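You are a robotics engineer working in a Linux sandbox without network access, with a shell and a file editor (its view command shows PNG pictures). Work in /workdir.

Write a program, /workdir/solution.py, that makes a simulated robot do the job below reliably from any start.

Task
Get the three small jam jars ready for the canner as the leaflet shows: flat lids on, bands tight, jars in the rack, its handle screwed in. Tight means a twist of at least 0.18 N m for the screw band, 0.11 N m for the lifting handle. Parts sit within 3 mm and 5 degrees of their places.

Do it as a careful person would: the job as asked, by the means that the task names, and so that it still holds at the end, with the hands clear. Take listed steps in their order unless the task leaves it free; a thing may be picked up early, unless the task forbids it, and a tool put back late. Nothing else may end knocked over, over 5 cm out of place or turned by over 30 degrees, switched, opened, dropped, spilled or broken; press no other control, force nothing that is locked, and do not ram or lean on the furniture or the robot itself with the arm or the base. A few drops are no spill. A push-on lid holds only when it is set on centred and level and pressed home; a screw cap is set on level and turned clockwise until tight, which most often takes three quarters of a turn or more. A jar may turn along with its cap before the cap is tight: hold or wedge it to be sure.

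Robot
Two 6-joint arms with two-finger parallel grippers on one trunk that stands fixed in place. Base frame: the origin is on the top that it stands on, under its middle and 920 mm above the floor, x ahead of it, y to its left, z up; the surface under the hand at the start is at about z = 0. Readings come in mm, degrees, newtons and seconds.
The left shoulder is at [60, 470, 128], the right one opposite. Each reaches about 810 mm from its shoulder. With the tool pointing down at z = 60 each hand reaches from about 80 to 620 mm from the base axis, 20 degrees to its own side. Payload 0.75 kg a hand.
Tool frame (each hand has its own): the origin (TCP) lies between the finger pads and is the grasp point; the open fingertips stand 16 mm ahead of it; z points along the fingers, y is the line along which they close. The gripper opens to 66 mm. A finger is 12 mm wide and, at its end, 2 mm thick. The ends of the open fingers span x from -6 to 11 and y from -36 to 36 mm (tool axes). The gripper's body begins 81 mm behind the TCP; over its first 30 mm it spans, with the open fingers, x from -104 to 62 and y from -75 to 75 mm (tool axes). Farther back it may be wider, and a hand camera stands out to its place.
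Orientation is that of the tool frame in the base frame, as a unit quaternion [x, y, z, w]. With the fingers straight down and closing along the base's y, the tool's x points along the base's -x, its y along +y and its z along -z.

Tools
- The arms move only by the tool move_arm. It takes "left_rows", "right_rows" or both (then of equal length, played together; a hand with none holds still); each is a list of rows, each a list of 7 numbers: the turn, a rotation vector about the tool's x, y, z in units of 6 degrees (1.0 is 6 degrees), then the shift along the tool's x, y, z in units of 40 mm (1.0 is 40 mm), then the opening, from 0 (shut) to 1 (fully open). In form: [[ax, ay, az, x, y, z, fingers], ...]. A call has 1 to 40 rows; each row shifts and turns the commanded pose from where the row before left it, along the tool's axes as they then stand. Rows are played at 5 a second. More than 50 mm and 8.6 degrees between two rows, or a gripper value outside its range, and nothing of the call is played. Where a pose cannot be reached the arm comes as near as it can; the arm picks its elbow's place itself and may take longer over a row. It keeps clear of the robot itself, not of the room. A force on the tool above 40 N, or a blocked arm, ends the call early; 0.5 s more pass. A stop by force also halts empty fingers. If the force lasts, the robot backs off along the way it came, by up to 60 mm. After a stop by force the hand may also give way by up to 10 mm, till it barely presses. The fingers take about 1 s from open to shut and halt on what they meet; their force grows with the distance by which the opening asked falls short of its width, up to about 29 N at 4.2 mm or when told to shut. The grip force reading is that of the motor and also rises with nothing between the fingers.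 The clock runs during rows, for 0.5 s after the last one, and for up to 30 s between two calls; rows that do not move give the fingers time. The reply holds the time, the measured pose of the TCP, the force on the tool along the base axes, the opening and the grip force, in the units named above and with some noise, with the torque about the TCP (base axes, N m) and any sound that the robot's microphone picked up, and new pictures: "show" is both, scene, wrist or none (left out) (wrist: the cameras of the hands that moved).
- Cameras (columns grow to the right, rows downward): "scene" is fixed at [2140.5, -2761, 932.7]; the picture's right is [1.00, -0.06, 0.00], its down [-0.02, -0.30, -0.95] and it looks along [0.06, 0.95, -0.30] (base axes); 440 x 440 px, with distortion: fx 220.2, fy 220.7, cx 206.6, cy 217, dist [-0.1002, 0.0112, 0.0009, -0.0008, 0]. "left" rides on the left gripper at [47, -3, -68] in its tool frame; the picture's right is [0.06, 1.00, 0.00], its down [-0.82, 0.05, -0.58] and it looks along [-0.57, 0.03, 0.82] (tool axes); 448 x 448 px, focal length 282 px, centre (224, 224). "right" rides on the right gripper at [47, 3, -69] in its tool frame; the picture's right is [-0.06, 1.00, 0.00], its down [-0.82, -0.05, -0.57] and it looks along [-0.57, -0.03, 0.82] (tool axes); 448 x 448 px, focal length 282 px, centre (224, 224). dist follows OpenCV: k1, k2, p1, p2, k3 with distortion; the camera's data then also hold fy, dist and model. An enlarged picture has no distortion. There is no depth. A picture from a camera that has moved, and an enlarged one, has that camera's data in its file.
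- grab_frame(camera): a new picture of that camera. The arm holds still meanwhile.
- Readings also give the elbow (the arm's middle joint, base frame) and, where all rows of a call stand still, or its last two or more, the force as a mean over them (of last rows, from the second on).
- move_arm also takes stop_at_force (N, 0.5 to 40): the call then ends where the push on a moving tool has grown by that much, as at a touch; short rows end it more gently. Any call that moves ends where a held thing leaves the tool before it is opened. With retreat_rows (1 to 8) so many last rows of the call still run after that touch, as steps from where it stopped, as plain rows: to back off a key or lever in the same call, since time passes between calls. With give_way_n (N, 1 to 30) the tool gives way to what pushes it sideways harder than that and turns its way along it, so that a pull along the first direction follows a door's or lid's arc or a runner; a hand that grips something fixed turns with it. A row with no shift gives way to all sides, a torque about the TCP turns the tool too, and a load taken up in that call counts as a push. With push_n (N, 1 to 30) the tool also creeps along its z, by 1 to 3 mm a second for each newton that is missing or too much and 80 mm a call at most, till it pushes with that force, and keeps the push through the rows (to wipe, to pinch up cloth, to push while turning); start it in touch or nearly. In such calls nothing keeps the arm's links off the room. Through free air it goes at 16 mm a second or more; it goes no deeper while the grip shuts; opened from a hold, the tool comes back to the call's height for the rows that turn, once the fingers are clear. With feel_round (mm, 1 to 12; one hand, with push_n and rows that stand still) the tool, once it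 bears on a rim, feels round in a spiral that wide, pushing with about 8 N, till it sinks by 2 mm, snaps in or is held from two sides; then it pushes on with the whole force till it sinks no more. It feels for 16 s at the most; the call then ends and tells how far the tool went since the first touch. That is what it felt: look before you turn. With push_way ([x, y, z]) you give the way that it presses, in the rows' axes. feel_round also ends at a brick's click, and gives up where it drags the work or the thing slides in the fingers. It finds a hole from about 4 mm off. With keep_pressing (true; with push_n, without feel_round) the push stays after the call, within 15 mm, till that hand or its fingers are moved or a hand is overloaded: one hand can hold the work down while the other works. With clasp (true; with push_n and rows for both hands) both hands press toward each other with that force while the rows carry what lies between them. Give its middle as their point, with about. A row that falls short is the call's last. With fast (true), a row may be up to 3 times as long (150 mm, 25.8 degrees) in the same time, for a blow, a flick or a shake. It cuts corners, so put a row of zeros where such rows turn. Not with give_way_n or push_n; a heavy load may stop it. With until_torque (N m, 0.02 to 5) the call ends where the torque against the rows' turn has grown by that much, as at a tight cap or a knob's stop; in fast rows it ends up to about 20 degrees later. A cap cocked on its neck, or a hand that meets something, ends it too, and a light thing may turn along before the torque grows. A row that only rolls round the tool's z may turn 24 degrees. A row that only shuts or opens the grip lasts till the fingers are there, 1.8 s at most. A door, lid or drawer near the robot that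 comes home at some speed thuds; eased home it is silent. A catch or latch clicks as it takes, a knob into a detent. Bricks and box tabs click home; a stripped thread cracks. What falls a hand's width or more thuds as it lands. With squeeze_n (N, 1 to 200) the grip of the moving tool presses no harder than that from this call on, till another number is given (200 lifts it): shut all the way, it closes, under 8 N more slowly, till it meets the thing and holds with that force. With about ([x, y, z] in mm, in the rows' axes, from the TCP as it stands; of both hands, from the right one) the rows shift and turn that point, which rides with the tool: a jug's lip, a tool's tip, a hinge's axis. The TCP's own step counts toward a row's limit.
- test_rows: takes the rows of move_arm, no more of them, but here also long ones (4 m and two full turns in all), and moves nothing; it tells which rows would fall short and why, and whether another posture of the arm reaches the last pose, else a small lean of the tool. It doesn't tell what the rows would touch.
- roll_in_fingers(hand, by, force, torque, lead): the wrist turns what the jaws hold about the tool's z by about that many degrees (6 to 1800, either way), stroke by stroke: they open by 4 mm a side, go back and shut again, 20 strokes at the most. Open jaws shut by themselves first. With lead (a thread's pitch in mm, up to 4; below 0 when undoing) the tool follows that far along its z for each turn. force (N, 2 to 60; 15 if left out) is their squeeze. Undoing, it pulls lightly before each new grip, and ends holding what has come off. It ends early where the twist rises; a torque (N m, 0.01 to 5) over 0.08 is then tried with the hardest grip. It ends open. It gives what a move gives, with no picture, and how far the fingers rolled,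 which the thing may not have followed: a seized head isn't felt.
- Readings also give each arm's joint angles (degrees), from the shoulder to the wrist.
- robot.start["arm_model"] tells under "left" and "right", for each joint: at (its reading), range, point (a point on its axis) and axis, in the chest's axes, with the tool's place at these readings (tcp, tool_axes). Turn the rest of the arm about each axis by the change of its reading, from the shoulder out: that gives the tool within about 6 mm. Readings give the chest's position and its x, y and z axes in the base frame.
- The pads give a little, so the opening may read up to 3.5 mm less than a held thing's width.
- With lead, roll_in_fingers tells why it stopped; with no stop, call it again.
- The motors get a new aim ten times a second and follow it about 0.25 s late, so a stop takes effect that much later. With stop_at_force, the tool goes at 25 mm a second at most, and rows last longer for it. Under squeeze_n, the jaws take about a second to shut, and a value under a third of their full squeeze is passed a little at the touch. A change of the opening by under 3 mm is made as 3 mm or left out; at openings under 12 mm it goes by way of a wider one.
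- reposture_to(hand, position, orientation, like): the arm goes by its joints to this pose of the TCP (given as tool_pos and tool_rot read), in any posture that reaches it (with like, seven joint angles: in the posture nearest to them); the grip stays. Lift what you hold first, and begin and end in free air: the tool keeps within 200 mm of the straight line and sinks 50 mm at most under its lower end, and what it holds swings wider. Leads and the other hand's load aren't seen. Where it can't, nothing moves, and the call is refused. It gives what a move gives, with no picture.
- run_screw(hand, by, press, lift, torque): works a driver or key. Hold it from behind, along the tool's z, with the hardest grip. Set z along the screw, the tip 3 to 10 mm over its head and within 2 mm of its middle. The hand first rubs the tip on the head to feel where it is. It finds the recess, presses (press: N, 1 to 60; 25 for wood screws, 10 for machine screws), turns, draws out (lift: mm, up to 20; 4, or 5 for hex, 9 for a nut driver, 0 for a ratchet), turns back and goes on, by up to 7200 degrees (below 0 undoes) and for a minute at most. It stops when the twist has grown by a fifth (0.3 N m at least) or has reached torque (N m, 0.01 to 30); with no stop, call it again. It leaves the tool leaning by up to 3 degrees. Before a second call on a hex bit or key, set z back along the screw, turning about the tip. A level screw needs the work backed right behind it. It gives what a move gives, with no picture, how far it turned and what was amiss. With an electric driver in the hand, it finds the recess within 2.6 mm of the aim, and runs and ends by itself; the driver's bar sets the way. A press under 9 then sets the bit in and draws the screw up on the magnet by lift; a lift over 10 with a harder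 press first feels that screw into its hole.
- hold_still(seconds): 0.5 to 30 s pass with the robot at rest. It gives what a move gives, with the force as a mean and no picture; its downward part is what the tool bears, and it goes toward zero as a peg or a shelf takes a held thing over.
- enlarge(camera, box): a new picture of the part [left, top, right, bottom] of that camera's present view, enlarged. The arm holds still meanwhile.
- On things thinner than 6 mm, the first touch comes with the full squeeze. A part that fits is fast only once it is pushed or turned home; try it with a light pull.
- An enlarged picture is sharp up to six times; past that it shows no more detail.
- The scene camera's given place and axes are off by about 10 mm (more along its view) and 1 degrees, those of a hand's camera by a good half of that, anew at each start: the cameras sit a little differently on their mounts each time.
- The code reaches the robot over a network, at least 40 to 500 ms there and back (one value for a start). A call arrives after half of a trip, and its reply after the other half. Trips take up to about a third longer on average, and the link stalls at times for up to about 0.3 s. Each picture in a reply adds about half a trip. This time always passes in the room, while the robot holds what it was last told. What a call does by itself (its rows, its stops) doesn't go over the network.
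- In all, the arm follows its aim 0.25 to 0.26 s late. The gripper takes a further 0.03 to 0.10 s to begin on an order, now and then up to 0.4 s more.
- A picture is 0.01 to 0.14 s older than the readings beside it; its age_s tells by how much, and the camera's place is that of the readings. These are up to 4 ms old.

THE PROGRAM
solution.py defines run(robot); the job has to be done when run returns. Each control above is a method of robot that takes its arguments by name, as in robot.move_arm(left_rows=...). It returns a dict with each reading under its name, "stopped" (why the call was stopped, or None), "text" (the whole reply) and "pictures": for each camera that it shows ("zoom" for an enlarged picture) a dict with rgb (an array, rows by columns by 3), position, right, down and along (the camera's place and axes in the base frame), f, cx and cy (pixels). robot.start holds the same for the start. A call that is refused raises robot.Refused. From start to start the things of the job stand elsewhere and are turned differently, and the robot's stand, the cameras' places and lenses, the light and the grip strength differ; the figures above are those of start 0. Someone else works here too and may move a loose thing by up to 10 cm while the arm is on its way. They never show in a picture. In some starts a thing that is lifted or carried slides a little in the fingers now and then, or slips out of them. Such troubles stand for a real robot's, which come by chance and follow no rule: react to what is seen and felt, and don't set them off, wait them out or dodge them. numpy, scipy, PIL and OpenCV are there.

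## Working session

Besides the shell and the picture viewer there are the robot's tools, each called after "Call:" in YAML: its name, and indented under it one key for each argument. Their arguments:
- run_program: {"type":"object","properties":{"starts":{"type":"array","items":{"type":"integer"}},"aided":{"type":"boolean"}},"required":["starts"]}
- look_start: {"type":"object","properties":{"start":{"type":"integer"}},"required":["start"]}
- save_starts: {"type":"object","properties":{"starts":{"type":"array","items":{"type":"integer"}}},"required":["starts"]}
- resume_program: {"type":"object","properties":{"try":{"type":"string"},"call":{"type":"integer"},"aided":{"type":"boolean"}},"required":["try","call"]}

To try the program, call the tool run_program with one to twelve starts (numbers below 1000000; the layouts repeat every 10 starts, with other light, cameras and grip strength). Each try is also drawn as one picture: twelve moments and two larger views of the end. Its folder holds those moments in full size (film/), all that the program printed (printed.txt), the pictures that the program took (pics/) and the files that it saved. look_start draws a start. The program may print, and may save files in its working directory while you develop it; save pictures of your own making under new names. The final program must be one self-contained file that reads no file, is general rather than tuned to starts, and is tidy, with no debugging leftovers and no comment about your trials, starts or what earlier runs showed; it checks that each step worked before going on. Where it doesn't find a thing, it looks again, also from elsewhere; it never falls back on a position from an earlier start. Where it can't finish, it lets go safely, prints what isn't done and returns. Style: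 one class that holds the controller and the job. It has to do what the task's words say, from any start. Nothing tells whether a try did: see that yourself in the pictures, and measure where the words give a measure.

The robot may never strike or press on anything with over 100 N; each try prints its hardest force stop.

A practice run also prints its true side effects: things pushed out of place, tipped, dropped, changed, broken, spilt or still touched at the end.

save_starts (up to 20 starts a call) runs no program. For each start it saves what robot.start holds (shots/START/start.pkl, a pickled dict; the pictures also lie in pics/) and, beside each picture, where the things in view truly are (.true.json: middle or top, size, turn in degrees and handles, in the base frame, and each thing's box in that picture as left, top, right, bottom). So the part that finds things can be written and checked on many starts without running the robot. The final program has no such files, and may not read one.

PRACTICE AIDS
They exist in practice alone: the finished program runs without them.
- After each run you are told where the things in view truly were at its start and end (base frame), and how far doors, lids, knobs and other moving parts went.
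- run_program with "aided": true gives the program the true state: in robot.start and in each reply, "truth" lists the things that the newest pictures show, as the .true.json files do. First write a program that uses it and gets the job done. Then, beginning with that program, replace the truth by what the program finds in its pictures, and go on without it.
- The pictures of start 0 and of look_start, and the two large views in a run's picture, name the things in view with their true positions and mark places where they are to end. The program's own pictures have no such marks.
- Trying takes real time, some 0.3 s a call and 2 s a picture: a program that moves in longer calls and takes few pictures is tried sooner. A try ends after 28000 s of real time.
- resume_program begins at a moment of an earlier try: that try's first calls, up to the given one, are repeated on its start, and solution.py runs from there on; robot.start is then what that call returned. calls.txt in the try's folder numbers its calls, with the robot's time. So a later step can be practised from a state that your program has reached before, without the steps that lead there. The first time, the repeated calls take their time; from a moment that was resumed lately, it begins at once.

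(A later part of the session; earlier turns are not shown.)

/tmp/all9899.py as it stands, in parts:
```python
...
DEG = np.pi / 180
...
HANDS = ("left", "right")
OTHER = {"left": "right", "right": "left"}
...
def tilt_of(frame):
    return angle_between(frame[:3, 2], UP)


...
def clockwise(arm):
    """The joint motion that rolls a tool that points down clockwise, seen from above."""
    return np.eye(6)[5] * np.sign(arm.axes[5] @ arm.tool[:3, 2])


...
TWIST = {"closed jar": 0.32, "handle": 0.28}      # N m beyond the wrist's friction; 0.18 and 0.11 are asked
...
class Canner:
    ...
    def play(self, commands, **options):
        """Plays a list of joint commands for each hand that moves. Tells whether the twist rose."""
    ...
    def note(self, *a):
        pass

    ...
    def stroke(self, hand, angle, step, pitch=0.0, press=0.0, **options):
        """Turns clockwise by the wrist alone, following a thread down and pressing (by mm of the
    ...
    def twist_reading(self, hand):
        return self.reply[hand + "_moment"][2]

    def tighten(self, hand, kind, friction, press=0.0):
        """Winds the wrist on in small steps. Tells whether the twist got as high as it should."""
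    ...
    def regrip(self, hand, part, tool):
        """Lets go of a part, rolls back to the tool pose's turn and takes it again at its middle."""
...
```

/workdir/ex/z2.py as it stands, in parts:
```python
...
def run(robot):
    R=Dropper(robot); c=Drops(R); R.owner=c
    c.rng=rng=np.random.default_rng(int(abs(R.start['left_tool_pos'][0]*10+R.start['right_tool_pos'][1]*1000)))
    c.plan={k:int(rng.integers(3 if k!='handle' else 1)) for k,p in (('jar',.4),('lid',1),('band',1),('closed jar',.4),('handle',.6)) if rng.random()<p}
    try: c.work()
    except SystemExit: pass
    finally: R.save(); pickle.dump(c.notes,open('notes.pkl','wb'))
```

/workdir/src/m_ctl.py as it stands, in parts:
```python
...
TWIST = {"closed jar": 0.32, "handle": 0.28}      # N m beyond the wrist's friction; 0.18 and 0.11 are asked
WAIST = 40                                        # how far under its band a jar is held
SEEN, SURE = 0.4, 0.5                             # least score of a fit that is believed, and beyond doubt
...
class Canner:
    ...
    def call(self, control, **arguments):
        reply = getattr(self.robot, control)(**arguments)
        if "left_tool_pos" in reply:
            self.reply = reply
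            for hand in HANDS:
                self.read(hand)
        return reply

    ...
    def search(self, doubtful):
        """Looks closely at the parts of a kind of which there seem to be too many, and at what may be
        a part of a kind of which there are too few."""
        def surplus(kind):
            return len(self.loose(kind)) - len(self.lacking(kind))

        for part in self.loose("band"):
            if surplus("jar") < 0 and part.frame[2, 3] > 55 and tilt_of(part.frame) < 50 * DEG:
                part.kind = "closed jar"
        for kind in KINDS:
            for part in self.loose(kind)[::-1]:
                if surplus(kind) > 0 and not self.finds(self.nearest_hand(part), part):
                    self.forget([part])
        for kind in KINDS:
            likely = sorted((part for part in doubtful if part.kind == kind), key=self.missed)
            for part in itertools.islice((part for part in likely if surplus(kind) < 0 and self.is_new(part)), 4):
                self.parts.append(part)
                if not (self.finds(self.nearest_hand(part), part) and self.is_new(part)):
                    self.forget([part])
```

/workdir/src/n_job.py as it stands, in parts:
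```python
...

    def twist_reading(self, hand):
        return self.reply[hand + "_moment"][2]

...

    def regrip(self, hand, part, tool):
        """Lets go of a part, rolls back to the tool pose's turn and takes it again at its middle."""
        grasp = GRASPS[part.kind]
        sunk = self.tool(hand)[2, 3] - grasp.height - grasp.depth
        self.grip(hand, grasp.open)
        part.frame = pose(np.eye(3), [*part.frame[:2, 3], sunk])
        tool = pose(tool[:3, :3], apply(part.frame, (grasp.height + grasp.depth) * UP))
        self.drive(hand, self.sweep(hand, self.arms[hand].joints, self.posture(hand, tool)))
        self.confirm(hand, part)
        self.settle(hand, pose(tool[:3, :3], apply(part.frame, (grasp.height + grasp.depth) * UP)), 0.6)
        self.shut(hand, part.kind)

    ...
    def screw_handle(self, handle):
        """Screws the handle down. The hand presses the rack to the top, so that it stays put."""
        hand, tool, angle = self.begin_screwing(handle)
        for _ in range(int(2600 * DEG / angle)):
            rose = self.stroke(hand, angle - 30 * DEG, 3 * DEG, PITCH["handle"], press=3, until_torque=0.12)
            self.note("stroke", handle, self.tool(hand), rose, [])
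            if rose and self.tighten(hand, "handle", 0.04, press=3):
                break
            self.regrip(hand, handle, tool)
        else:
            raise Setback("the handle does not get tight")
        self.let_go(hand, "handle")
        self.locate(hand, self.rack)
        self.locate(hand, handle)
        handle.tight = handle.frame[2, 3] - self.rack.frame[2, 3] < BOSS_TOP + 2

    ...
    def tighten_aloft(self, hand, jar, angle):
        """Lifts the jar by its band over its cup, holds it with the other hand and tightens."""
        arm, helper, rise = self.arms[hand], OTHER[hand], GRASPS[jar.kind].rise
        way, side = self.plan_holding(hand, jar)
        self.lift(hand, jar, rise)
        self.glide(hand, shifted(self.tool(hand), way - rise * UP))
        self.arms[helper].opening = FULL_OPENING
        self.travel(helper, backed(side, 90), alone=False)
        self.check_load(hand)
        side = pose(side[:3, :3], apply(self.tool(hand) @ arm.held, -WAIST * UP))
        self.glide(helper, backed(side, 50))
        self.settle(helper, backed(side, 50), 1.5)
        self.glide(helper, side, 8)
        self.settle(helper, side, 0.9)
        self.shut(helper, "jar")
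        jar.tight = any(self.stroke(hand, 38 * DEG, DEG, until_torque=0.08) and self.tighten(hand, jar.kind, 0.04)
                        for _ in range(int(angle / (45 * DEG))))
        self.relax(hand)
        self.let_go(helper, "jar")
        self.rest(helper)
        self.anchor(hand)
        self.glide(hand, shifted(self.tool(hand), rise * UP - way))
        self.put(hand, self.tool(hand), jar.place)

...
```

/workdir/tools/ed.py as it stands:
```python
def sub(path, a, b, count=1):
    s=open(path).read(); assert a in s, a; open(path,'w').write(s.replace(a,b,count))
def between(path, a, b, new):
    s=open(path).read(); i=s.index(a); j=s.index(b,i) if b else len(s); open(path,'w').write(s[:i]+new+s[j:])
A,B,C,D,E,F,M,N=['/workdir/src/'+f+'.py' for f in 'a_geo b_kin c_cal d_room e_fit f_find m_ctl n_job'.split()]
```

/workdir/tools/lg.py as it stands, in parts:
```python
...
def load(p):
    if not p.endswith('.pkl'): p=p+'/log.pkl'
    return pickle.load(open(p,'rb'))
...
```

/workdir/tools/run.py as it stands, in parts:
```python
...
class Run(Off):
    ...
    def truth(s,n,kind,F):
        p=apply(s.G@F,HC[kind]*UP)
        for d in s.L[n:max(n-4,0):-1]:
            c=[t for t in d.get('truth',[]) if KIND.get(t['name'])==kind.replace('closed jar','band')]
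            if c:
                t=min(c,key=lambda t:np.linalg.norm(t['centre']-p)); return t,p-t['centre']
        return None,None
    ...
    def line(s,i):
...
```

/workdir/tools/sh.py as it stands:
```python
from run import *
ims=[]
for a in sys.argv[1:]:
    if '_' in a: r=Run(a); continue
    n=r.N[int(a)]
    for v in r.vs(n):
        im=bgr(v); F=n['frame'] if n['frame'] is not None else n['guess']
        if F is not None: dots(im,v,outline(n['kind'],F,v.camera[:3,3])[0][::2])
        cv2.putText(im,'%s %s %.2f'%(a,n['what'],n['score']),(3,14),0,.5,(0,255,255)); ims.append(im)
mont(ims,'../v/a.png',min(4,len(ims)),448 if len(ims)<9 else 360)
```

```bash
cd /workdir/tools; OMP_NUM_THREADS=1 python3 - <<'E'
from run import *
r=Run('028_start97')
for i,n in enumerate(r.N):
    if 560<n['n']<860 and n['what']!='route': print(r.line(i))
for n in range(655,690):
    d=r.L[n]
    if 'left_tool_pos' in d: print(n,d['call'],[k for k in d['args']][:2],np.round(d['left_tool_pos']),d['left_opening'],np.round(d['right_tool_pos']),d['right_opening'],np.round(d['right_ft_force']),d['right_moment'][2],(d['stopped'] or '')[:40], d['text'][d['text'].find('sound'):][:60] if 'sound' in d['text'] else '')
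E
```

```text
190[561] confirm band 0.72 [ 14.9 205.2 4.8] t10.8 err[-0.6 0.2 0.2]/t10 d[-0.4 0.3 -0.6]
192[569] load band 0.64 [180.4 -73.7 108.7] t1.0 err[ 0.4 -0.2 0.2]/t1 d[ 0.3 -0.2 -0. ]
193[569] hover rack 0.70 [153.5 -32.5 -0.4] t0.1 err[-0.2 0.1 -0.8]/t0 d[-0.1 -0.3 -1.1]
194[572] load band 0.70 [177.4 -74.1 88.3] t0.4 err[ 0.4 -0.6 -1.2]/t0 d[ 0.1 -0.3 -0.4]
195[574] down band 0.00 [178.3 -75.5 79.5] t0.5 d[ 0.5 -1.3 -0.5]
198[584] locate band 0.64 [178.4 -75. 79.8] t0.2 err[ 0.5 -0.5 -0.7]/t0 d[0.1 0.6 0.3]
201[591] confirm closed jar 0.65 [178.5 -74.7 80.5] t0.2 err[ 0.6 -0.2 -0. ]/t0 d[0. 0.3 0.7]
202[597] stroke closed jar 0.00 [177.9 -74.5 95.1] F[-0. 1. 13.] M0.08
203[602] confirm closed jar 0.71 [178.1 -74.2 76. ] t0.0 err[0.2 0.2 0.5]/t0 d[-0.4 0.5 -0.2]
204[610] stroke closed jar 0.00 [178.1 -73.7 90.8] F[0. 1. 7.] M0.13
205[615] confirm closed jar 0.73 [178.5 -73.8 73.8] t0.0 err[0.5 0.6 0.3]/t0 d[0.3 0.4 2. ]
207[630] load closed jar 0.71 [177.7 -74.4 196.5] t1.8 err[ 0.7 0.8 -0. ]/t2 d[-0.7 -0.9 -0. ]
208[635] twist -0.06
209[636] twist 0.18
210[637] twist 0.21
211[638] twist 0.23
212[639] twist 0.23
213[640] twist 0.22
214[641] twist 0.25
215[642] twist 0.22
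216[643] twist 0.25
217[644] twist 0.24
218[645] twist 0.28
219[646] twist 0.25
220[647] twist 0.25
221[648] twist 0.30
222[649] twist 0.26
223[650] twist 0.32
224[651] twist 0.26
225[652] twist 0.32
226[653] twist 0.32
227[654] twist 0.31
228[655] twist 0.33
229[656] twist 0.30
230[657] twist 0.31
231[658] twist 0.35
232[659] twist 0.32
233[660] twist 0.29
234[661] twist 0.32
235[662] twist 0.34
236[663] twist 0.28
237[664] twist 0.37
238[667] setback 0.00 <run_path>.Setback: stopped in row 15 (right hand): the held thing left the tool; the commanded pose is now the measured one
241[690] stock 0.00
245[700] locate rack 0.56 [153.3 -31.8 0.4] t0.1 err[ 0.6 0.7 -0. ]/t0 d[0.4 0.4 0.4]
248[708] locate handle 0.27 [156.1 -29.3 26.4] t0.0 d[2.8 2.5 0. ]
251[716] locate jar 0.23 [178.3 -84.1 5.8] t11.0 err[-1.1 8.6 -7.9]/t63 d[ 0.8 -10.8 -2.5]
255[726] locate lid 0.61 [177.9 10.1 82.4] t0.1 err[ 0.5 -0.5 0.6]/t0 d[ 0.1 -0.2 -0.3]
259[736] locate lid 0.77 [106.8 -32.9 82.4] t0.1 err[ 0.1 -0.1 0.6]/t0 d[ 0.2 -0.1 -0. ]
262[744] locate jar 0.33 [175.2 -59.6 42.7] t68.7 err[ 1.7 -9.1 5.5]/t63 d[-7.7 39.6 28.8]
265[752] locate jar 0.31 [176.4 -59.2 42.4] t68.8 err[ 2.1 -8.9 5.2]/t63 d[-6.4 40.1 28.5]
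268[760] locate lid 0.34 [125. -80.8 2.3] t17.1 d[-0.1 2.5 -2.9]
271[768] locate lid 0.37 [124.6 -82.7 3.4] t5.0 d[-0.5 0.6 -1.8]
275[778] locate lid 0.33 [123.5 18.1 3.2] t4.2 err[-53.8 7.7 -78.6]/t0 d[-0.1 -1. -0.2]
278[786] locate lid 0.32 [123.6 18.2 3.3] t5.3 err[-53.7 7.8 -78.5]/t0 d[ 0. -0.8 -0.1]
282[796] locate lid 0.27 [ 178.3 -123.6 90.6] t62.5 err[-7.6 -6.1 23.6]/t63 d[-4. -2.9 2.1]
285[804] locate lid 0.25 [ 177.6 -121.3 89.9] t62.2 err[-8.3 -3.8 23. ]/t63 d[-4.7 -0.7 1.5]
288[812] locate lid 0.17 [ 194.6 -109.7 9.6] t66.3 err[ 7.3 11.2 -57.5]/t63 d[ 5.3 -6.8 -8. ]
291[820] locate lid 0.17 [ 196.2 -109.4 17.9] t40.1 err[ 9.4 11.1 -48.5]/t63 d[ 6.8 -6.4 0.2]
295[830] locate lid 0.60 [177.8 10.3 82.4] t0.1 err[ 0.4 -0.3 0.6]/t0 d[ 2.2 -0.2 -8.3]
299[840] locate lid 0.25 [109.8 -0.9 24.8] t75.4 err[ 1.8 33.4 -58.6]/t0 d[ 8.1 -0.5 3.6]
302[848] locate lid 0.28 [118.5 0.4 15.4] t90.1 err[ 10.2 34.4 -68.6]/t0 d[16.8 0.8 -5.8]
305[856] locate band 0.58 [ 184. -110.1 63.2] t62.8 err[-0. -0.3 -0.4]/t63 d[ -0.5 11. -23. ]
306[856] setback 0.00 <run_path>.Setback: no jar is to be seen
655 move_arm ['right_rows'] [165. -74. 152.] 53.1 [178. -81. 221.] 55.2 [ 1.  4. -6.] 0.37  
656 move_arm ['right_rows'] [165. -74. 152.] 53.1 [178. -80. 221.] 55.2 [ 1.  4. -6.] 0.34  
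657 move_arm ['right_rows'] [165. -74. 152.] 53.1 [177. -80. 221.] 55.2 [ 1.  3. -6.] 0.35  
658 move_arm ['right_rows'] [165. -74. 152.] 53.1 [178. -80. 221.] 55.2 [ 1.  3. -6.] 0.39  
659 move_arm ['right_rows'] [165. -74. 152.] 53.1 [177. -80. 221.] 55.2 [ 2.  3. -5.] 0.36  
660 move_arm ['right_rows'] [165. -74. 153.] 53.1 [177. -80. 221.] 55.2 [ 2.  4. -6.] 0.33  
661 move_arm ['right_rows'] [164. -74. 153.] 53.1 [177. -81. 221.] 55.2 [ 1.  4. -6.] 0.36  
662 move_arm ['right_rows'] [164. -74. 153.] 53.1 [177. -80. 221.] 55.2 [ 1.  7. -2.] 0.38  
663 move_arm ['right_rows'] [164. -74. 152.] 53.1 [177. -80. 221.] 55.2 [ 1.  7. -2.] 0.32  
664 move_arm ['right_rows'] [164. -74. 152.] 53.1 [177. -80. 221.] 55.2 [-0.  2. -9.] 0.41  
665 move_arm ['right_rows'] [164. -74. 153.] 53.1 [177. -80. 221.] 55.2 [ 0.  2. -7.] 0.35  
666 move_arm ['right_rows', 'until_torque'] [158. -76. 154.] 51.5 [180. -79. 224.] 55.0 [ 4.  5. -9.] 0.5  
667 move_arm ['right_rows', 'until_torque'] [158. -73. 150.] 51.0 [189. -84. 230.] 0.0 [1. 2. 2.] 0.01 stopped in row 15 (right hand): the held 
668 reposture_to ['hand', 'position'] [158. -72. 143.] 51.0 [189. -84. 230.] 0.0 [-0.  2.  1.] -0.02  
669 move_arm ['left_rows'] [158. -72. 141.] 51.0 [189. -84. 230.] 0.0 [1. 2. 1.] -0.03  
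670 move_arm ['left_rows'] [159. -72. 141.] 65.9 [189. -84. 230.] 0.0 [-1.  1.  0.] -0.01  
671 move_arm ['left_rows'] [211. -45. 153.] 65.9 [189. -84. 230.] 0.0 [-0.  2.  1.] 0.03  
672 reposture_to ['hand', 'position'] [212. -45. 153.] 65.9 [189. -84. 230.] 0.0 [1. 2. 2.] -0.02  
673 move_arm ['left_rows'] [303. 407. 300.] 65.9 [189. -84. 230.] 0.0 [0. 0. 0.] -0.01  
674 reposture_to ['hand', 'position'] [302. 407. 299.] 65.9 [189. -84. 228.] 0.0 [0. 0. 2.] -0.02  
675 move_arm ['right_rows'] [302. 407. 299.] 65.9 [189. -84. 228.] 0.0 [-1.  2.  0.] 0.0  
676 move_arm ['right_rows'] [302. 408. 299.] 65.9 [189. -85. 229.] 65.9 [-0. -1. -3.] -0.04  
677 move_arm ['right_rows'] [301. 408. 299.] 65.9 [188. -89. 289.] 65.9 [-3. -8. -6.] 0.02  
678 reposture_to ['hand', 'position'] [301. 408. 299.] 65.9 [188. -89. 289.] 65.9 [-2. -8. -6.] -0.02  
679 move_arm ['right_rows'] [301. 409. 300.] 65.9 [ 295. -406.  302.] 65.9 [6. 3. 4.] -0.02  
680 reposture_to ['hand', 'position'] [301. 409. 300.] 65.9 [ 295. -406.  302.] 65.9 [5. 1. 4.] 0.01  
681 reposture_to ['hand', 'position'] [301. 409. 300.] 65.9 [ 295. -408.  302.] 65.9 [6. 2. 3.] -0.05  
682 move_arm ['left_rows', 'right_rows'] [277. 497. 332.] 65.9 [ 271. -494.  334.] 65.9 [ 1.  0. -5.] -0.01  
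683 move_arm ['left_rows', 'right_rows'] [238. 358. 335.] 65.9 [ 232. -359.  337.] 65.9 [5. 2. 5.] 0.02  
684 move_arm ['left_rows', 'right_rows'] [107. 266. 335.] 65.9 [ 102. -275.  337.] 65.9 [ 1. -1. -1.] -0.01  
685 move_arm ['left_rows', 'right_rows'] [187. 184. 306.] 65.9 [ 185. -190.  303.] 65.9 [-3. -5. -4.] -0.03  
686 move_arm ['left_rows', 'right_rows'] [304. 239. 261.] 65.9 [ 301. -245.  255.] 65.9 [1. 3. 3.] -0.04  
687 move_arm ['left_rows', 'right_rows'] [388. 331. 316.] 65.9 [ 380. -333.  316.] 65.9 [-8. -3. -6.] 0.0  
688 move_arm ['left_rows', 'right_rows'] [361. 343. 248.] 65.9 [ 358. -344.  251.] 65.9 [7. 1. 3.] 0.06  
689 move_arm ['left_rows', 'right_rows'] [327. 298. 291.] 65.9 [ 324. -301.  291.] 65.9 [5. 3. 4.] 0.01  
```

View /workdir/runs/028_start97/film.png

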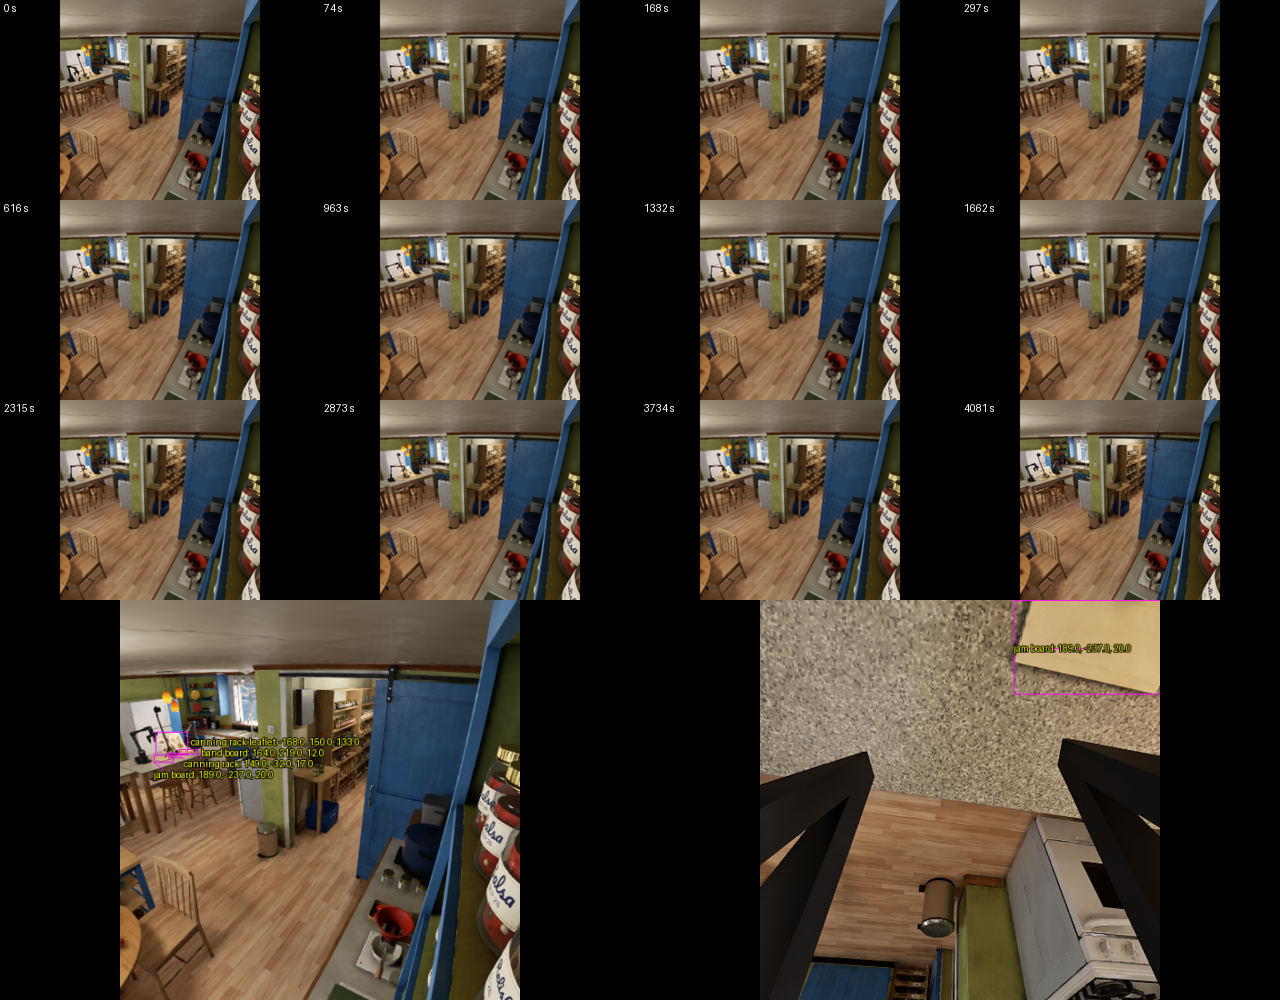

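```bash
cd /workdir/tools && cat > tw.py <<'E'
from run import *
for a in sys.argv[1:]:
  for p in sorted(glob.glob('/workdir/runs/'+a+'*')):
    N=pickle.load(open(p+'/notes.pkl','rb')); L=load(p); i=0; out=[]
    while i<len(N):
        if N[i]['what']=='twist':
            j=i
            while j+1<len(N) and N[j+1]['what']=='twist': j+=1
            d0,d1=L[N[i]['n']],L[N[j]['n']]; h=[h for h in HANDS if h+'_rows' in d1['args']][0]; o=OTHER[h]; pre=L[N[i]['n']-1]
            kind='B' if d1[h+'_opening']>45 else 'H'
            out.append('%s%d:%.2f/%.2f'%(kind,j-i+1,N[j]['score'],d1[h+'_moment'][2])+('(%.2f %.1f %.1f g%.0f,%.0f)'%(d1[o+'_moment'][2],d1[o+'_opening'],d1[h+'_opening'],d1[o+'_grip_force'],d1[h+'_grip_force']) if kind=='B' else ''))
            i=j
        i+=1
    print(p[-3:],*out)
E
OMP_NUM_THREADS=1 python3 tw.py 026 027 028
```

```text
t70 B5:0.33/0.37(-0.21 54.5 55.1 g25,25) B5:0.38/0.42(-0.23 53.5 55.9 g25,25) B21:0.37/0.41(-0.33 53.2 55.1 g25,24) H9:0.33/0.37
t71 B12:0.39/0.43(-0.30 53.1 55.0 g33,30) B5:0.33/0.37(-0.20 54.4 55.0 g33,33) B6:0.37/0.41(-0.15 53.5 55.4 g32,33) H30:0.42/0.46 H9:0.36/0.40
t72 B6:0.36/0.40(-0.25 53.7 55.1 g24,24) B12:0.36/0.40(-0.25 53.7 55.3 g24,23) B11:0.35/0.39(-0.36 54.6 55.3 g24,23) H17:0.31/0.35
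t73 B5:0.35/0.39(-0.28 53.8 55.6 g32,33) B5:0.35/0.39(-0.24 53.8 55.6 g33,32) B4:0.33/0.37(-0.23 54.3 55.6 g33,33) H20:0.38/0.42
t74 B19:0.33/0.37(-0.34 53.1 55.2 g25,24) B18:0.33/0.37(-0.27 52.7 55.0 g25,24) B18:0.33/0.37(-0.32 53.1 55.0 g25,23) H30:0.33/0.37 H18:0.30/0.34
t75 B5:0.39/0.43(-0.22 53.5 55.6 g33,33) B16:0.33/0.37(-0.22 54.2 54.9 g33,33) B9:0.39/0.43(-0.22 54.2 54.9 g32,31) H26:0.30/0.34
t76 B5:0.35/0.39(-0.14 53.6 55.6 g33,32)
t77 B9:0.39/0.43(-0.21 54.7 55.2 g33,33) B16:0.35/0.39(-0.28 53.1 55.2 g32,31) B5:0.35/0.39(-0.37 53.4 55.2 g33,32) H19:0.34/0.38
t78 B5:0.35/0.39(-0.25 53.2 55.9 g33,33) B19:0.35/0.39(-0.29 53.5 55.2 g32,31) B10:0.36/0.40(-0.28 53.1 55.9 g33,33) H19:0.30/0.34
t79 B24:0.34/0.38(-0.31 53.9 54.9 g33,32) B9:0.36/0.40(-0.40 53.9 55.6 g32,33) B5:0.37/0.41(-0.24 53.5 54.9 g32,33) H26:0.31/0.35
t80
t81 B6:0.36/0.40(-0.22 54.2 55.9 g32,34) B9:0.33/0.37(-0.23 53.2 55.1 g33,32) B5:0.37/0.41(-0.18 53.7 55.6 g33,33) H8:0.31/0.35
t82 B8:0.33/0.37(-0.25 53.8 55.0 g32,32) B13:0.38/0.42(-0.44 54.2 55.0 g32,32) B11:0.33/0.37(-0.37 53.8 55.0 g32,32) H26:0.42/0.46
t83
t84 B6:0.39/0.43(-0.22 54.6 55.9 g33,33) B7:0.36/0.40(-0.18 53.3 55.2 g33,33) B6:0.36/0.40(-0.22 53.3 55.0 g33,33) H28:0.37/0.41
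t85 B7:0.43/0.47(-0.28 54.6 55.4 g33,33) B16:0.34/0.38(-0.25 53.3 55.1 g33,31) B8:0.33/0.37(-0.20 53.3 55.1 g32,32) H22:0.43/0.47
t86
t87 B5:0.35/0.39(-0.25 54.3 55.9 g25,25) B14:0.38/0.42(-0.38 53.4 56.0 g26,26) B6:0.33/0.37(-0.33 54.1 55.3 g26,25) H18:0.30/0.34
t88 B5:0.35/0.39(-0.22 54.0 54.9 g33,33) B19:0.37/0.41(-0.33 53.1 55.2 g33,32) B7:0.37/0.41(-0.24 53.1 55.2 g33,32) H20:0.31/0.35
t89
106 B5:0.35/0.39(-0.22 53.6 55.3 g33,32) B5:0.35/0.39(-0.37 54.4 55.8 g33,33) B13:0.36/0.40(-0.16 53.6 55.9 g33,33) H5:0.30/0.34
109 B5:0.34/0.38(-0.18 53.4 55.0 g33,32) B6:0.34/0.38(-0.30 53.8 55.7 g32,33) B5:0.37/0.41(-0.26 54.1 55.0 g32,33)
t90 B14:0.35/0.39(-0.29 54.3 55.1 g32,32) B5:0.35/0.39(-0.48 53.3 55.4 g33,33) B7:0.34/0.38(-0.40 53.6 55.6 g32,33) H24:0.32/0.36
t91 B7:0.34/0.38(-0.20 53.3 55.8 g29,30) B10:0.37/0.41(-0.27 53.7 55.2 g29,29) B26:0.34/0.38(-0.21 54.3 55.1 g29,27) H21:0.43/0.47
t92 B8:0.35/0.39(-0.20 53.5 54.9 g29,30) B12:0.35/0.39(-0.35 53.8 54.9 g30,29) B19:0.35/0.39(-0.30 53.5 55.2 g30,29) H20:0.35/0.39
t93 B13:0.33/0.37(-0.24 53.2 55.2 g33,31) B5:0.34/0.38(-0.23 54.3 55.7 g33,34) B8:0.38/0.42(-0.31 53.5 54.9 g33,32) H20:0.33/0.37
t94 B5:0.38/0.42(-0.27 54.2 54.9 g32,32) B8:0.43/0.47(-0.26 53.6 54.9 g32,32) B6:0.40/0.44(-0.22 53.9 55.2 g32,32) H27:0.41/0.45
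t95 B19:0.37/0.41(-0.32 53.6 55.1 g33,32) B10:0.33/0.37(-0.27 53.6 55.3 g33,33)
t96 B5:0.34/0.38(-0.17 54.6 55.0 g30,30) B11:0.40/0.44(-0.33 54.2 55.4 g30,30) B13:0.35/0.39(-0.27 53.8 55.4 g30,30) H29:0.37/0.41
t97 B30:0.37/0.41(-0.34 53.1 55.2 g22,23)
t98 B6:0.34/0.38(-0.22 53.7 55.8 g33,33) B7:0.35/0.39(-0.23 53.4 54.7 g32,33) B6:0.36/0.40(-0.23 53.0 55.1 g33,33) H21:0.42/0.46
t99 B4:0.33/0.37(-0.24 54.4 55.1 g33,33) B13:0.35/0.39(-0.21 53.7 55.1 g33,32) B24:0.35/0.39(-0.28 53.4 55.1 g30,31) H24:0.43/0.47
```

```bash
cd /workdir/tools && cat > /tmp/tw2.py <<'E'
from run import *
for a,minlen in (('028_start97',20),('028_start91',20),('028_start99',20),('026_start74',19),('028_start92',19),('028_start94',5)):
    p='/workdir/runs/'+a; N=pickle.load(open(p+'/notes.pkl','rb')); L=load(p); i=0; done=False
    while i<len(N) and not done:
        if N[i]['what']=='twist':
            j=i
            while j+1<len(N) and N[j+1]['what']=='twist': j+=1
            if j-i+1>=minlen:
                d1=L[N[j]['n']]; h=[h for h in HANDS if h+'_rows' in d1['args']][0]; o=OTHER[h]; D=L[N[i]['n']-2:N[j]['n']+1]
                f=lambda X,s=1: ' '.join('%d'%round(x*s) for x in X)
                print(a,h,(D[1]['stopped'] or '')[:70]); print(' M ',f([d[h+'_moment'][2] for d in D],100)); print(' Mo',f([-d[o+'_moment'][2] for d in D],100))
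                print(' q6',f([abs(d[h+'_joint angles'][6]-D[0][h+'_joint angles'][6]) for d in D],10))
                R0=Rotation.from_quat(D[0][o+'_tool_rot']); print(' yo',f([(Rotation.from_quat(d[o+'_tool_rot'])*R0.inv()).as_rotvec()[2]/DEG for d in D],10))
                print(' op',f([d[o+'_opening']-50 for d in D],10)); done=True
            i=j
        i+=1
E
PYTHONPATH=.:$PYTHONPATH OMP_NUM_THREADS=1 python3 /tmp/tw2.py
```

```text
028_start97 right stopped in row 5 (right hand): the torque grew by the amount asked; th
 M  1 -3 -2 22 25 27 27 26 29 26 29 28 32 29 29 34 30 36 30 36 36 35 37 34 35 39 36 33 36 38 32 41
 Mo 4 -11 -3 10 17 15 18 17 17 18 23 16 26 24 25 27 29 23 20 27 29 28 29 28 32 35 29 27 33 26 28 34
 q6 0 34 33 35 40 44 47 51 53 56 63 64 70 71 72 77 78 83 84 88 92 93 97 98 99 103 104 105 107 111 111 112
 yo 0 -2 -1 -1 -2 -2 -2 -2 -2 -2 -3 -1 -1 -1 -3 -1 -3 -3 -3 -3 -3 -3 -3 -3 -3 -3 -3 -3 -3 -3 -3 -3
 op 39 39 39 39 39 38 38 38 38 38 36 36 35 35 35 33 33 33 33 33 32 32 31 31 31 31 31 31 31 31 31 31
028_start91 right stopped in row 3 (right hand): the torque grew by the amount asked; th
 M  2 -14 -9 10 25 29 24 26 30 32 24 31 32 37 35 33 33 34 40 36 35 31 39 34 40 34 41 38
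 Mo -12 -11 -13 0 3 11 6 15 16 17 9 20 17 21 18 21 19 25 20 27 25 22 27 27 26 25 29 21
 q6 0 8 8 8 13 18 19 22 25 28 33 37 40 42 43 45 50 51 57 58 59 60 64 65 66 67 69 70
 yo 0 -1 1 0 0 0 0 -1 -1 -1 -1 -2 -2 0 -1 -2 -2 0 -2 0 -2 -2 -2 -2 -2 -2 -1 -1
 op 43 43 43 43 43 43 43 43 43 43 43 43 43 43 43 43 43 43 43 43 43 43 43 43 43 43 43 43
028_start99 right stopped in row 4 (right hand): the torque grew by the amount asked; th
 M  -1 -14 -9 8 25 33 33 27 35 24 28 24 23 22 33 31 29 37 32 31 34 40 33 31 38 39
 Mo 12 0 -13 -8 6 9 16 17 17 13 16 11 14 19 20 22 15 25 22 23 24 29 29 31 29 28
 q6 0 15 13 13 16 19 24 26 27 37 39 48 49 52 59 60 61 65 66 67 69 74 75 76 80 81
 yo 0 -1 1 0 0 0 1 0 1 -1 -1 -1 -1 -1 0 0 -1 -1 0 0 0 0 0 -1 -1 -1
 op 47 41 41 41 41 41 41 41 41 37 37 37 37 37 37 37 37 37 37 37 37 37 37 37 34 34
026_start74 right stopped in row 5 (right hand): the torque grew by the amount asked; th
 M  -2 -9 7 25 25 26 32 30 27 30 33 34 38 36 32 28 37 35 27 44 37
 Mo -4 1 -8 -2 8 16 17 14 22 13 19 13 25 21 15 19 27 28 25 33 34
 q6 0 36 35 37 41 45 49 52 55 57 59 62 67 69 69 71 74 76 77 81 82
 yo 0 -3 -2 -1 -2 -3 -2 -2 -3 -4 -4 -2 -2 -2 -3 -3 -3 -3 -3 -4 -4
 op 31 31 31 31 31 31 31 31 31 31 31 31 31 31 31 31 31 31 31 31 31
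028_start92 left stopped in row 3 (left hand): the torque grew by the amount asked; the
 M  4 4 11 18 26 31 31 31 31 35 30 39 35 32 34 31 32 40 35 40 39
 Mo 6 15 24 33 42 33 36 34 36 35 37 35 38 32 36 51 38 40 36 24 30
 q6 0 14 14 15 21 25 28 31 33 35 36 41 42 43 49 50 51 55 56 58 59
 yo 0 1 1 0 0 -1 -1 0 -2 -2 -2 -2 -2 -2 -2 -2 -2 -2 -2 -3 -4
 op 35 35 35 35 35 35 35 35 35 35 35 35 35 35 35 35 35 35 35 35 35
028_start94 right stopped in row 3 (right hand): the torque grew by the amount asked; th
 M  12 -6 8 33 28 48 42
 Mo 26 6 7 10 14 30 27
 q6 0 11 10 9 10 11 13
 yo 0 0 2 2 2 2 2
 op 42 42 42 42 42 42 42
```

```bash
cd /workdir/tools && cat > /tmp/e10.py <<'E'
from ed import *
between(N,'''    def twist_reading(self, hand):''','''    def regrip(''','''    def tighten(self, hand, kind, press=0.0):
        """Winds the wrist on in small steps. Tells whether the twist got as high as it should,
        or at least stayed well over what is asked while the fingers slipped."""
        arm, twists = self.arms[hand], [0.0]
        self.stroke(hand, 0.3 * DEG, DEG, press=press)
        for _ in range(30):
            twists.append(self.reply[hand + "_moment"][2] - WRIST_FRICTION)
            self.note("twist", None, None, twists[-1], [])
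            if min(twists[-2:]) > TWIST[kind]:
                return True
            step = 0 if twists[-1] > TWIST[kind] else np.clip((TWIST[kind] + 0.04 - twists[-1]) * 3, 0.3, 1) * DEG
            self.play({hand: [arm.command + step * clockwise(arm)] * 2})
        return np.mean(twists[-8:]) > 0.78 * TWIST[kind]

''')
sub(N,'''self.tighten(hand, "handle", 0.04, press=3)''','''self.tighten(hand, "handle", press=3)''')
sub(N,'''        jar.tight = any(self.stroke(hand, 38 * DEG, DEG, until_torque=0.08) and self.tighten(hand, jar.kind, 0.04)
                        for _ in range(int(angle / (45 * DEG))))
''','''        rose = any(self.stroke(hand, 38 * DEG, DEG, until_torque=0.08) for _ in range(int(angle / (45 * DEG))))
        jar.tight = rose and self.tighten(hand, jar.kind)
''')
sub(M,'''WAIST = 40 ''','''WRIST_FRICTION = 0.04
WAIST = 40 ''')
sub(M,'''part.frame[2, 3] > 55 and tilt_of(part.frame) < 50 * DEG:''','''part.frame[2, 3] > 45 and tilt_of(part.frame) < 100 * DEG:''')
E
PYTHONPATH=.:$PYTHONPATH python3 /tmp/e10.py; OMP_NUM_THREADS=1 python3 - <<'E'
from run import *
r=Run('028_start109')
for i,n in enumerate(r.N):
    if 1060<n['n']<1350 and n['what']!='route' and (n['kind']=='handle' or n['what'] in('setback','hover')): print(r.line(i))
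for n in range(1190,1262):
    d=r.L[n]
    if 'left_tool_pos' in d and d['call']=='move_arm':
        h=[h for h in HANDS if h+'_rows' in d['args']][0]
        if len(d['args'][h+'_rows'])>2: print(n,h[0],len(d['args'][h+'_rows']),np.round(d[h+'_tool_pos']),d[h+'_opening'],np.round(d[h+'_ft_force']),(d['stopped'] or '')[:40])
E
```

```text
335[1062] locate handle 0.57 [243.8 130.9 9.4] t0.4 err[-0.2 -0.1 -1.1]/t0 d[-0.3 -0.5 -0.6]
340[1074] confirm handle 0.62 [243.9 130.7 9.5] t0.4 err[-0.1 -0.3 -1. ]/t0 d[ 0.1 -0.2 0. ]
341[1080] setback 0.00 <run_path>.Setback: injected: the held thing left the tool
350[1116] locate handle 0.24 [288.6 -28.8 23.9] t2.4 err[ 42. -161. 13.4]/t0 d[ 4.7 1.4 -2.4]
365[1154] locate handle 0.60 [244. 131.1 9.9] t0.3 err[-0.8 0. -0.6]/t0 d[-0.2 2.4 -0.7]
370[1166] confirm handle 0.63 [244. 131.5 10.2] t0.3 err[-0.8 0.4 -0.3]/t0 d[-0. 0.4 0.4]
372[1177] load handle 0.72 [285.7 -30.2 101.6] t0.1 err[-0.4 -0.5 -0.9]/t0 d[ 0.1 -0.3 -0.8]
373[1177] hover rack 0.60 [283.6 -29.9 0.2] t0.2 err[-0.5 -0.1 -0.2]/t0 d[-0.1 0. 0. ]
374[1182] load handle 0.72 [282.9 -33.9 33.6] t1.4 err[ 1.1 -1.7 -1. ]/t0 d[ 1.7 -2.9 0.3]
375[1188] down handle 0.00 [284.6 -30.7 32.6] t0.3 d[ 0.9 -0.8 3.9]
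376[1193] load handle 0.64 [283.4 -28. 34.4] t0.6 err[ 0.7 -0.7 -1.1]/t2 d[-0.3 1. -0.1]
377[1202] down handle 0.00 [284.2 -31. 32.3] t0.5 d[ 0.4 -1.1 3.6]
378[1207] load handle 0.65 [284.4 -29.8 35.4] t0.1 err[ 0.2 -2.1 -0.1]/t2 d[0.1 0.1 0.2]
379[1210] down handle 0.00 [283.9 -31.8 33. ] t0.5 d[ 0.2 -2. 4.3]
380[1215] load handle 0.74 [283.4 -31.5 36.7] t0.2 err[ 0.4 -1.4 -0.8]/t2 d[-0. 0.1 -0. ]
381[1224] down handle 0.00 [285.5 -30.4 32.6] t0.5 d[ 1.7 -0.5 3.9]
382[1229] load handle 0.62 [281.2 -27.6 35.7] t2.0 err[ 0.3 -0.7 -0.9]/t4 d[-2. 3.4 0.1]
383[1235] down handle 0.00 [284.5 -29.2 32.7] t0.5 d[0.8 0.7 4. ]
384[1235] setback 0.00 <run_path>.Setback: the handle does not go down into its place
386[1245] load handle 0.50 [244.3 131.3 40.8] t3.0 err[-0.8 0. 1.2]/t8 d[-9.9 15.6 2.9]
395[1287] locate handle 0.26 [279.6 -29.2 28.1] t0.2 err[ -5.4 -94.6 69.6]/t89 d[-4.3 0.9 2.1]
410[1325] locate handle 0.36 [361.1 -54. -4.4] t49.0 err[ 35.1 -92.5 14.9]/t89 d[ 77.3 -126.6 0.1]
413[1333] locate handle 0.34 [346.1 -87.2 14. ] t57.2 err[ 27.6 -109.6 25.9]/t89 d[ 62.3 -159.8 18.5]
416[1341] locate handle 0.52 [253.5 125.7 34.6] t90.2 err[ 1.2 5.2 11.4]/t89 d[ 1.5 3.5 15.5]
419[1349] locate handle 0.60 [251.6 119.9 22. ] t89.6 err[-0.4 -0.4 -0.6]/t89 d[ -1.9 -5.8 -12.6]
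420[1349] setback 0.00 <run_path>.Setback: the handle cannot be taken to its place
1202 l 6 [283. -23. 150.] 30.4 [  4. -10.  10.] 
1210 l 6 [282. -24. 151.] 30.4 [ 2. -6.  0.] 
1224 l 6 [284. -22. 150.] 30.4 [ 4. -8. 11.] 
1235 l 6 [283. -21. 150.] 30.4 [  5. -10.   6.] 
1238 l 5 [284. -23. 179.] 30.4 [-6. 11. -5.] 
1240 l 19 [243. 140. 203.] 30.4 [ 4. -7.  2.] 
1241 l 10 [248. 130. 154.] 30.4 [ 6. -8. 31.] 
1246 l 5 [248. 130. 153.] 30.4 [ 4. -5. 19.] 
1247 l 4 [248. 130. 153.] 30.4 [ 4. -5. 30.] 
1248 l 4 [248. 130. 153.] 30.4 [ 2. -4. 29.] 
1249 l 4 [248. 130. 153.] 30.4 [ 3. -6. 30.] 
1250 l 4 [248. 130. 153.] 30.4 [ 2. -2. 29.] 
1251 l 4 [248. 130. 153.] 30.4 [ 3. -4. 31.] 
1252 l 4 [248. 130. 152.] 30.4 [ 3. -4. 32.] 
1253 l 4 [248. 130. 152.] 30.4 [ 4. -6. 32.] 
1255 l 4 [248. 132. 151.] 65.9 [-1. -1.  0.] 
1256 l 9 [235. 154. 207.] 65.9 [ 0.  0. -5.] 
1258 l 17 [294. 408. 303.] 65.9 [ 0. -1. -4.] 
1261 l 6 [256. 454. 325.] 65.9 [ 0. -1. -4.] 
```

```bash
cd /workdir/tools && cat > /tmp/hd.py <<'E'
from run import *
for p in sorted(glob.glob('/workdir/runs/02[678]*')):
    r=Run(os.path.basename(p)); o=[]
    for i,n in enumerate(r.N):
        if n['kind']=='handle' and n['what']=='load':
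            t,e=r.truth(n['n'],'handle',n['frame']); d=n['frame'][:3,3]-n['extra'][:3,3]
            o.append('L%d(%.1f,%.1f|%.1f,%.1f t%s)'%(i,d[0],d[1],e[0],e[1],t['tilt']) if n['frame'][2,3]<60 else '^(%.1f,%.1f|%.1f,%.1f)'%(d[0],d[1],e[0],e[1]))
        if n['kind']=='handle' and n['what']=='down':
            d=n['frame'][:3,3]-n['extra'][:3,3]; o.append('D[%.1f,%.1f,%.1f]'%tuple(d))
    if o: print(p[-3:],*o)
E
PYTHONPATH=.:$PYTHONPATH OMP_NUM_THREADS=1 python3 /tmp/hd.py; OMP_NUM_THREADS=1 python3 sh.py 028_start109 372 374 376 378
```

```text
t70 ^(1.2,0.5|-0.1,0.2) L363(-0.1,-0.2|0.3,-0.1 t1) D[-0.3,-1.1,-0.3]
t71 ^(-0.1,-2.4|-0.2,-1.2) ^(0.2,0.7|0.4,-0.4) L340(0.2,-0.2|0.3,-0.5 t0) D[-0.2,-0.1,0.4]
t72 L352(-0.3,0.8|0.2,0.7 t90) D[-1.1,1.1,-1.2] ^(-16.5,-9.5|-7.8,-1.5) L367(0.8,-1.6|1.4,2.8 t3) D[-1.6,-2.4,3.9] L369(-0.8,-1.3|0.1,2.0 t2) D[-2.2,-1.4,6.1] L371(-1.0,-1.2|-1.6,0.9 t2) D[-2.3,-2.1,5.4] L373(2.4,0.2|-1.8,0.4 t2) D[-1.4,-1.2,5.6] L375(7.7,1.9|0.1,1.2 t4) D[0.6,0.9,0.3]
t73 ^(0.4,0.9|-0.0,0.4) L340(-0.5,0.4|0.8,0.3 t0) D[0.7,-0.1,-0.6]
t74 ^(1.1,2.3|-0.9,-0.2) L415(-0.4,-0.4|-1.1,0.3 t1) D[-0.1,-0.9,-0.6]
t75 ^(-1.4,1.0|0.7,-0.1) L330(-0.3,-0.4|-0.2,-0.6 t0) D[-1.3,-0.3,0.0]
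t77 ^(1.7,1.9|-0.3,-0.7) L373(1.4,1.4|0.1,0.3 t1) D[-0.1,0.2,0.1] ^(1.7,2.0|0.4,-0.7) L409(-0.1,-0.5|-0.3,-0.7 t0) D[0.1,-0.6,0.6]
t78 ^(1.1,-3.2|-0.4,0.2) ^(0.3,-0.1|0.1,-0.1) L344(0.3,0.3|0.1,0.3 t0) D[-0.2,0.2,0.1]
t79 ^(0.5,0.6|-0.5,0.6) L353(1.3,-1.4|0.1,-0.4 t0) D[-0.8,0.0,4.4] L355(-0.7,0.6|-0.6,0.6 t1) D[-0.2,1.0,-0.3]
t81 ^(0.7,-0.5|0.2,-0.2) L414(0.1,0.2|0.5,-0.1 t0) D[-1.0,-1.0,0.2]
t82 ^(0.8,1.9|0.4,-0.1) L412(-0.1,-0.3|-0.0,0.4 t1) D[0.3,0.1,0.1]
t84 ^(-0.6,-0.5|0.2,-0.3) L305(0.2,1.0|0.9,0.5 t0) D[0.5,0.3,-1.2]
t85 ^(0.1,0.6|0.1,-0.8) L363(0.4,1.1|0.6,0.5 t0) D[0.2,0.3,0.2]
t87 ^(0.8,2.8|0.3,-0.7) L346(-0.3,-0.5|0.5,0.3 t0) D[0.4,-0.6,-0.2]
t88 ^(0.2,-1.1|-0.8,0.8) L360(0.5,-1.1|-0.3,-0.4 t1) D[-0.4,0.7,0.8]
106 ^(-0.2,1.1|0.3,-0.4) L356(-0.1,-0.4|-0.0,0.4 t0) D[-0.9,-1.2,-0.5]
109 ^(0.1,-0.3|-0.4,-0.5) L374(1.7,-2.9|1.1,-1.7 t0) D[0.9,-0.8,3.9] L376(-0.3,1.0|0.7,-0.7 t2) D[0.4,-1.1,3.6] L378(0.1,0.1|0.2,-2.1 t2) D[0.2,-2.0,4.3] L380(-0.0,0.1|0.4,-1.4 t2) D[1.7,-0.5,3.9] L382(-2.0,3.4|0.3,-0.7 t4) D[0.8,0.7,4.0] L386(-9.9,15.6|-0.8,0.0 t8)
t90 ^(0.8,1.7|-0.6,0.1) L345(-0.3,-0.4|-0.3,-0.6 t0) D[-0.4,0.2,-0.4]
t91 ^(0.4,-1.9|-0.6,0.0) L332(-0.2,0.3|-0.2,-0.5 t1) D[1.1,0.3,-0.4]
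t92 ^(-0.1,1.2|-0.7,-0.6)
t93 ^(0.3,-0.9|0.4,0.1) L386(0.2,-0.1|0.2,-0.5 t0) D[-0.1,0.3,-0.5]
t94 ^(0.1,0.0|-0.1,-0.5) L342(0.2,0.4|0.6,-0.5 t0) D[-0.0,-0.2,-1.1]
t96 ^(0.3,-0.3|0.7,-0.7) L387(0.1,0.2|0.3,-0.8 t0) D[-0.4,-0.1,-0.2]
t98 ^(1.3,-0.9|-0.7,-0.3)
t99 ^(1.3,-1.0|-0.4,0.0) L391(0.2,0.3|0.4,0.3 t0) D[0.3,0.1,-0.7]
```

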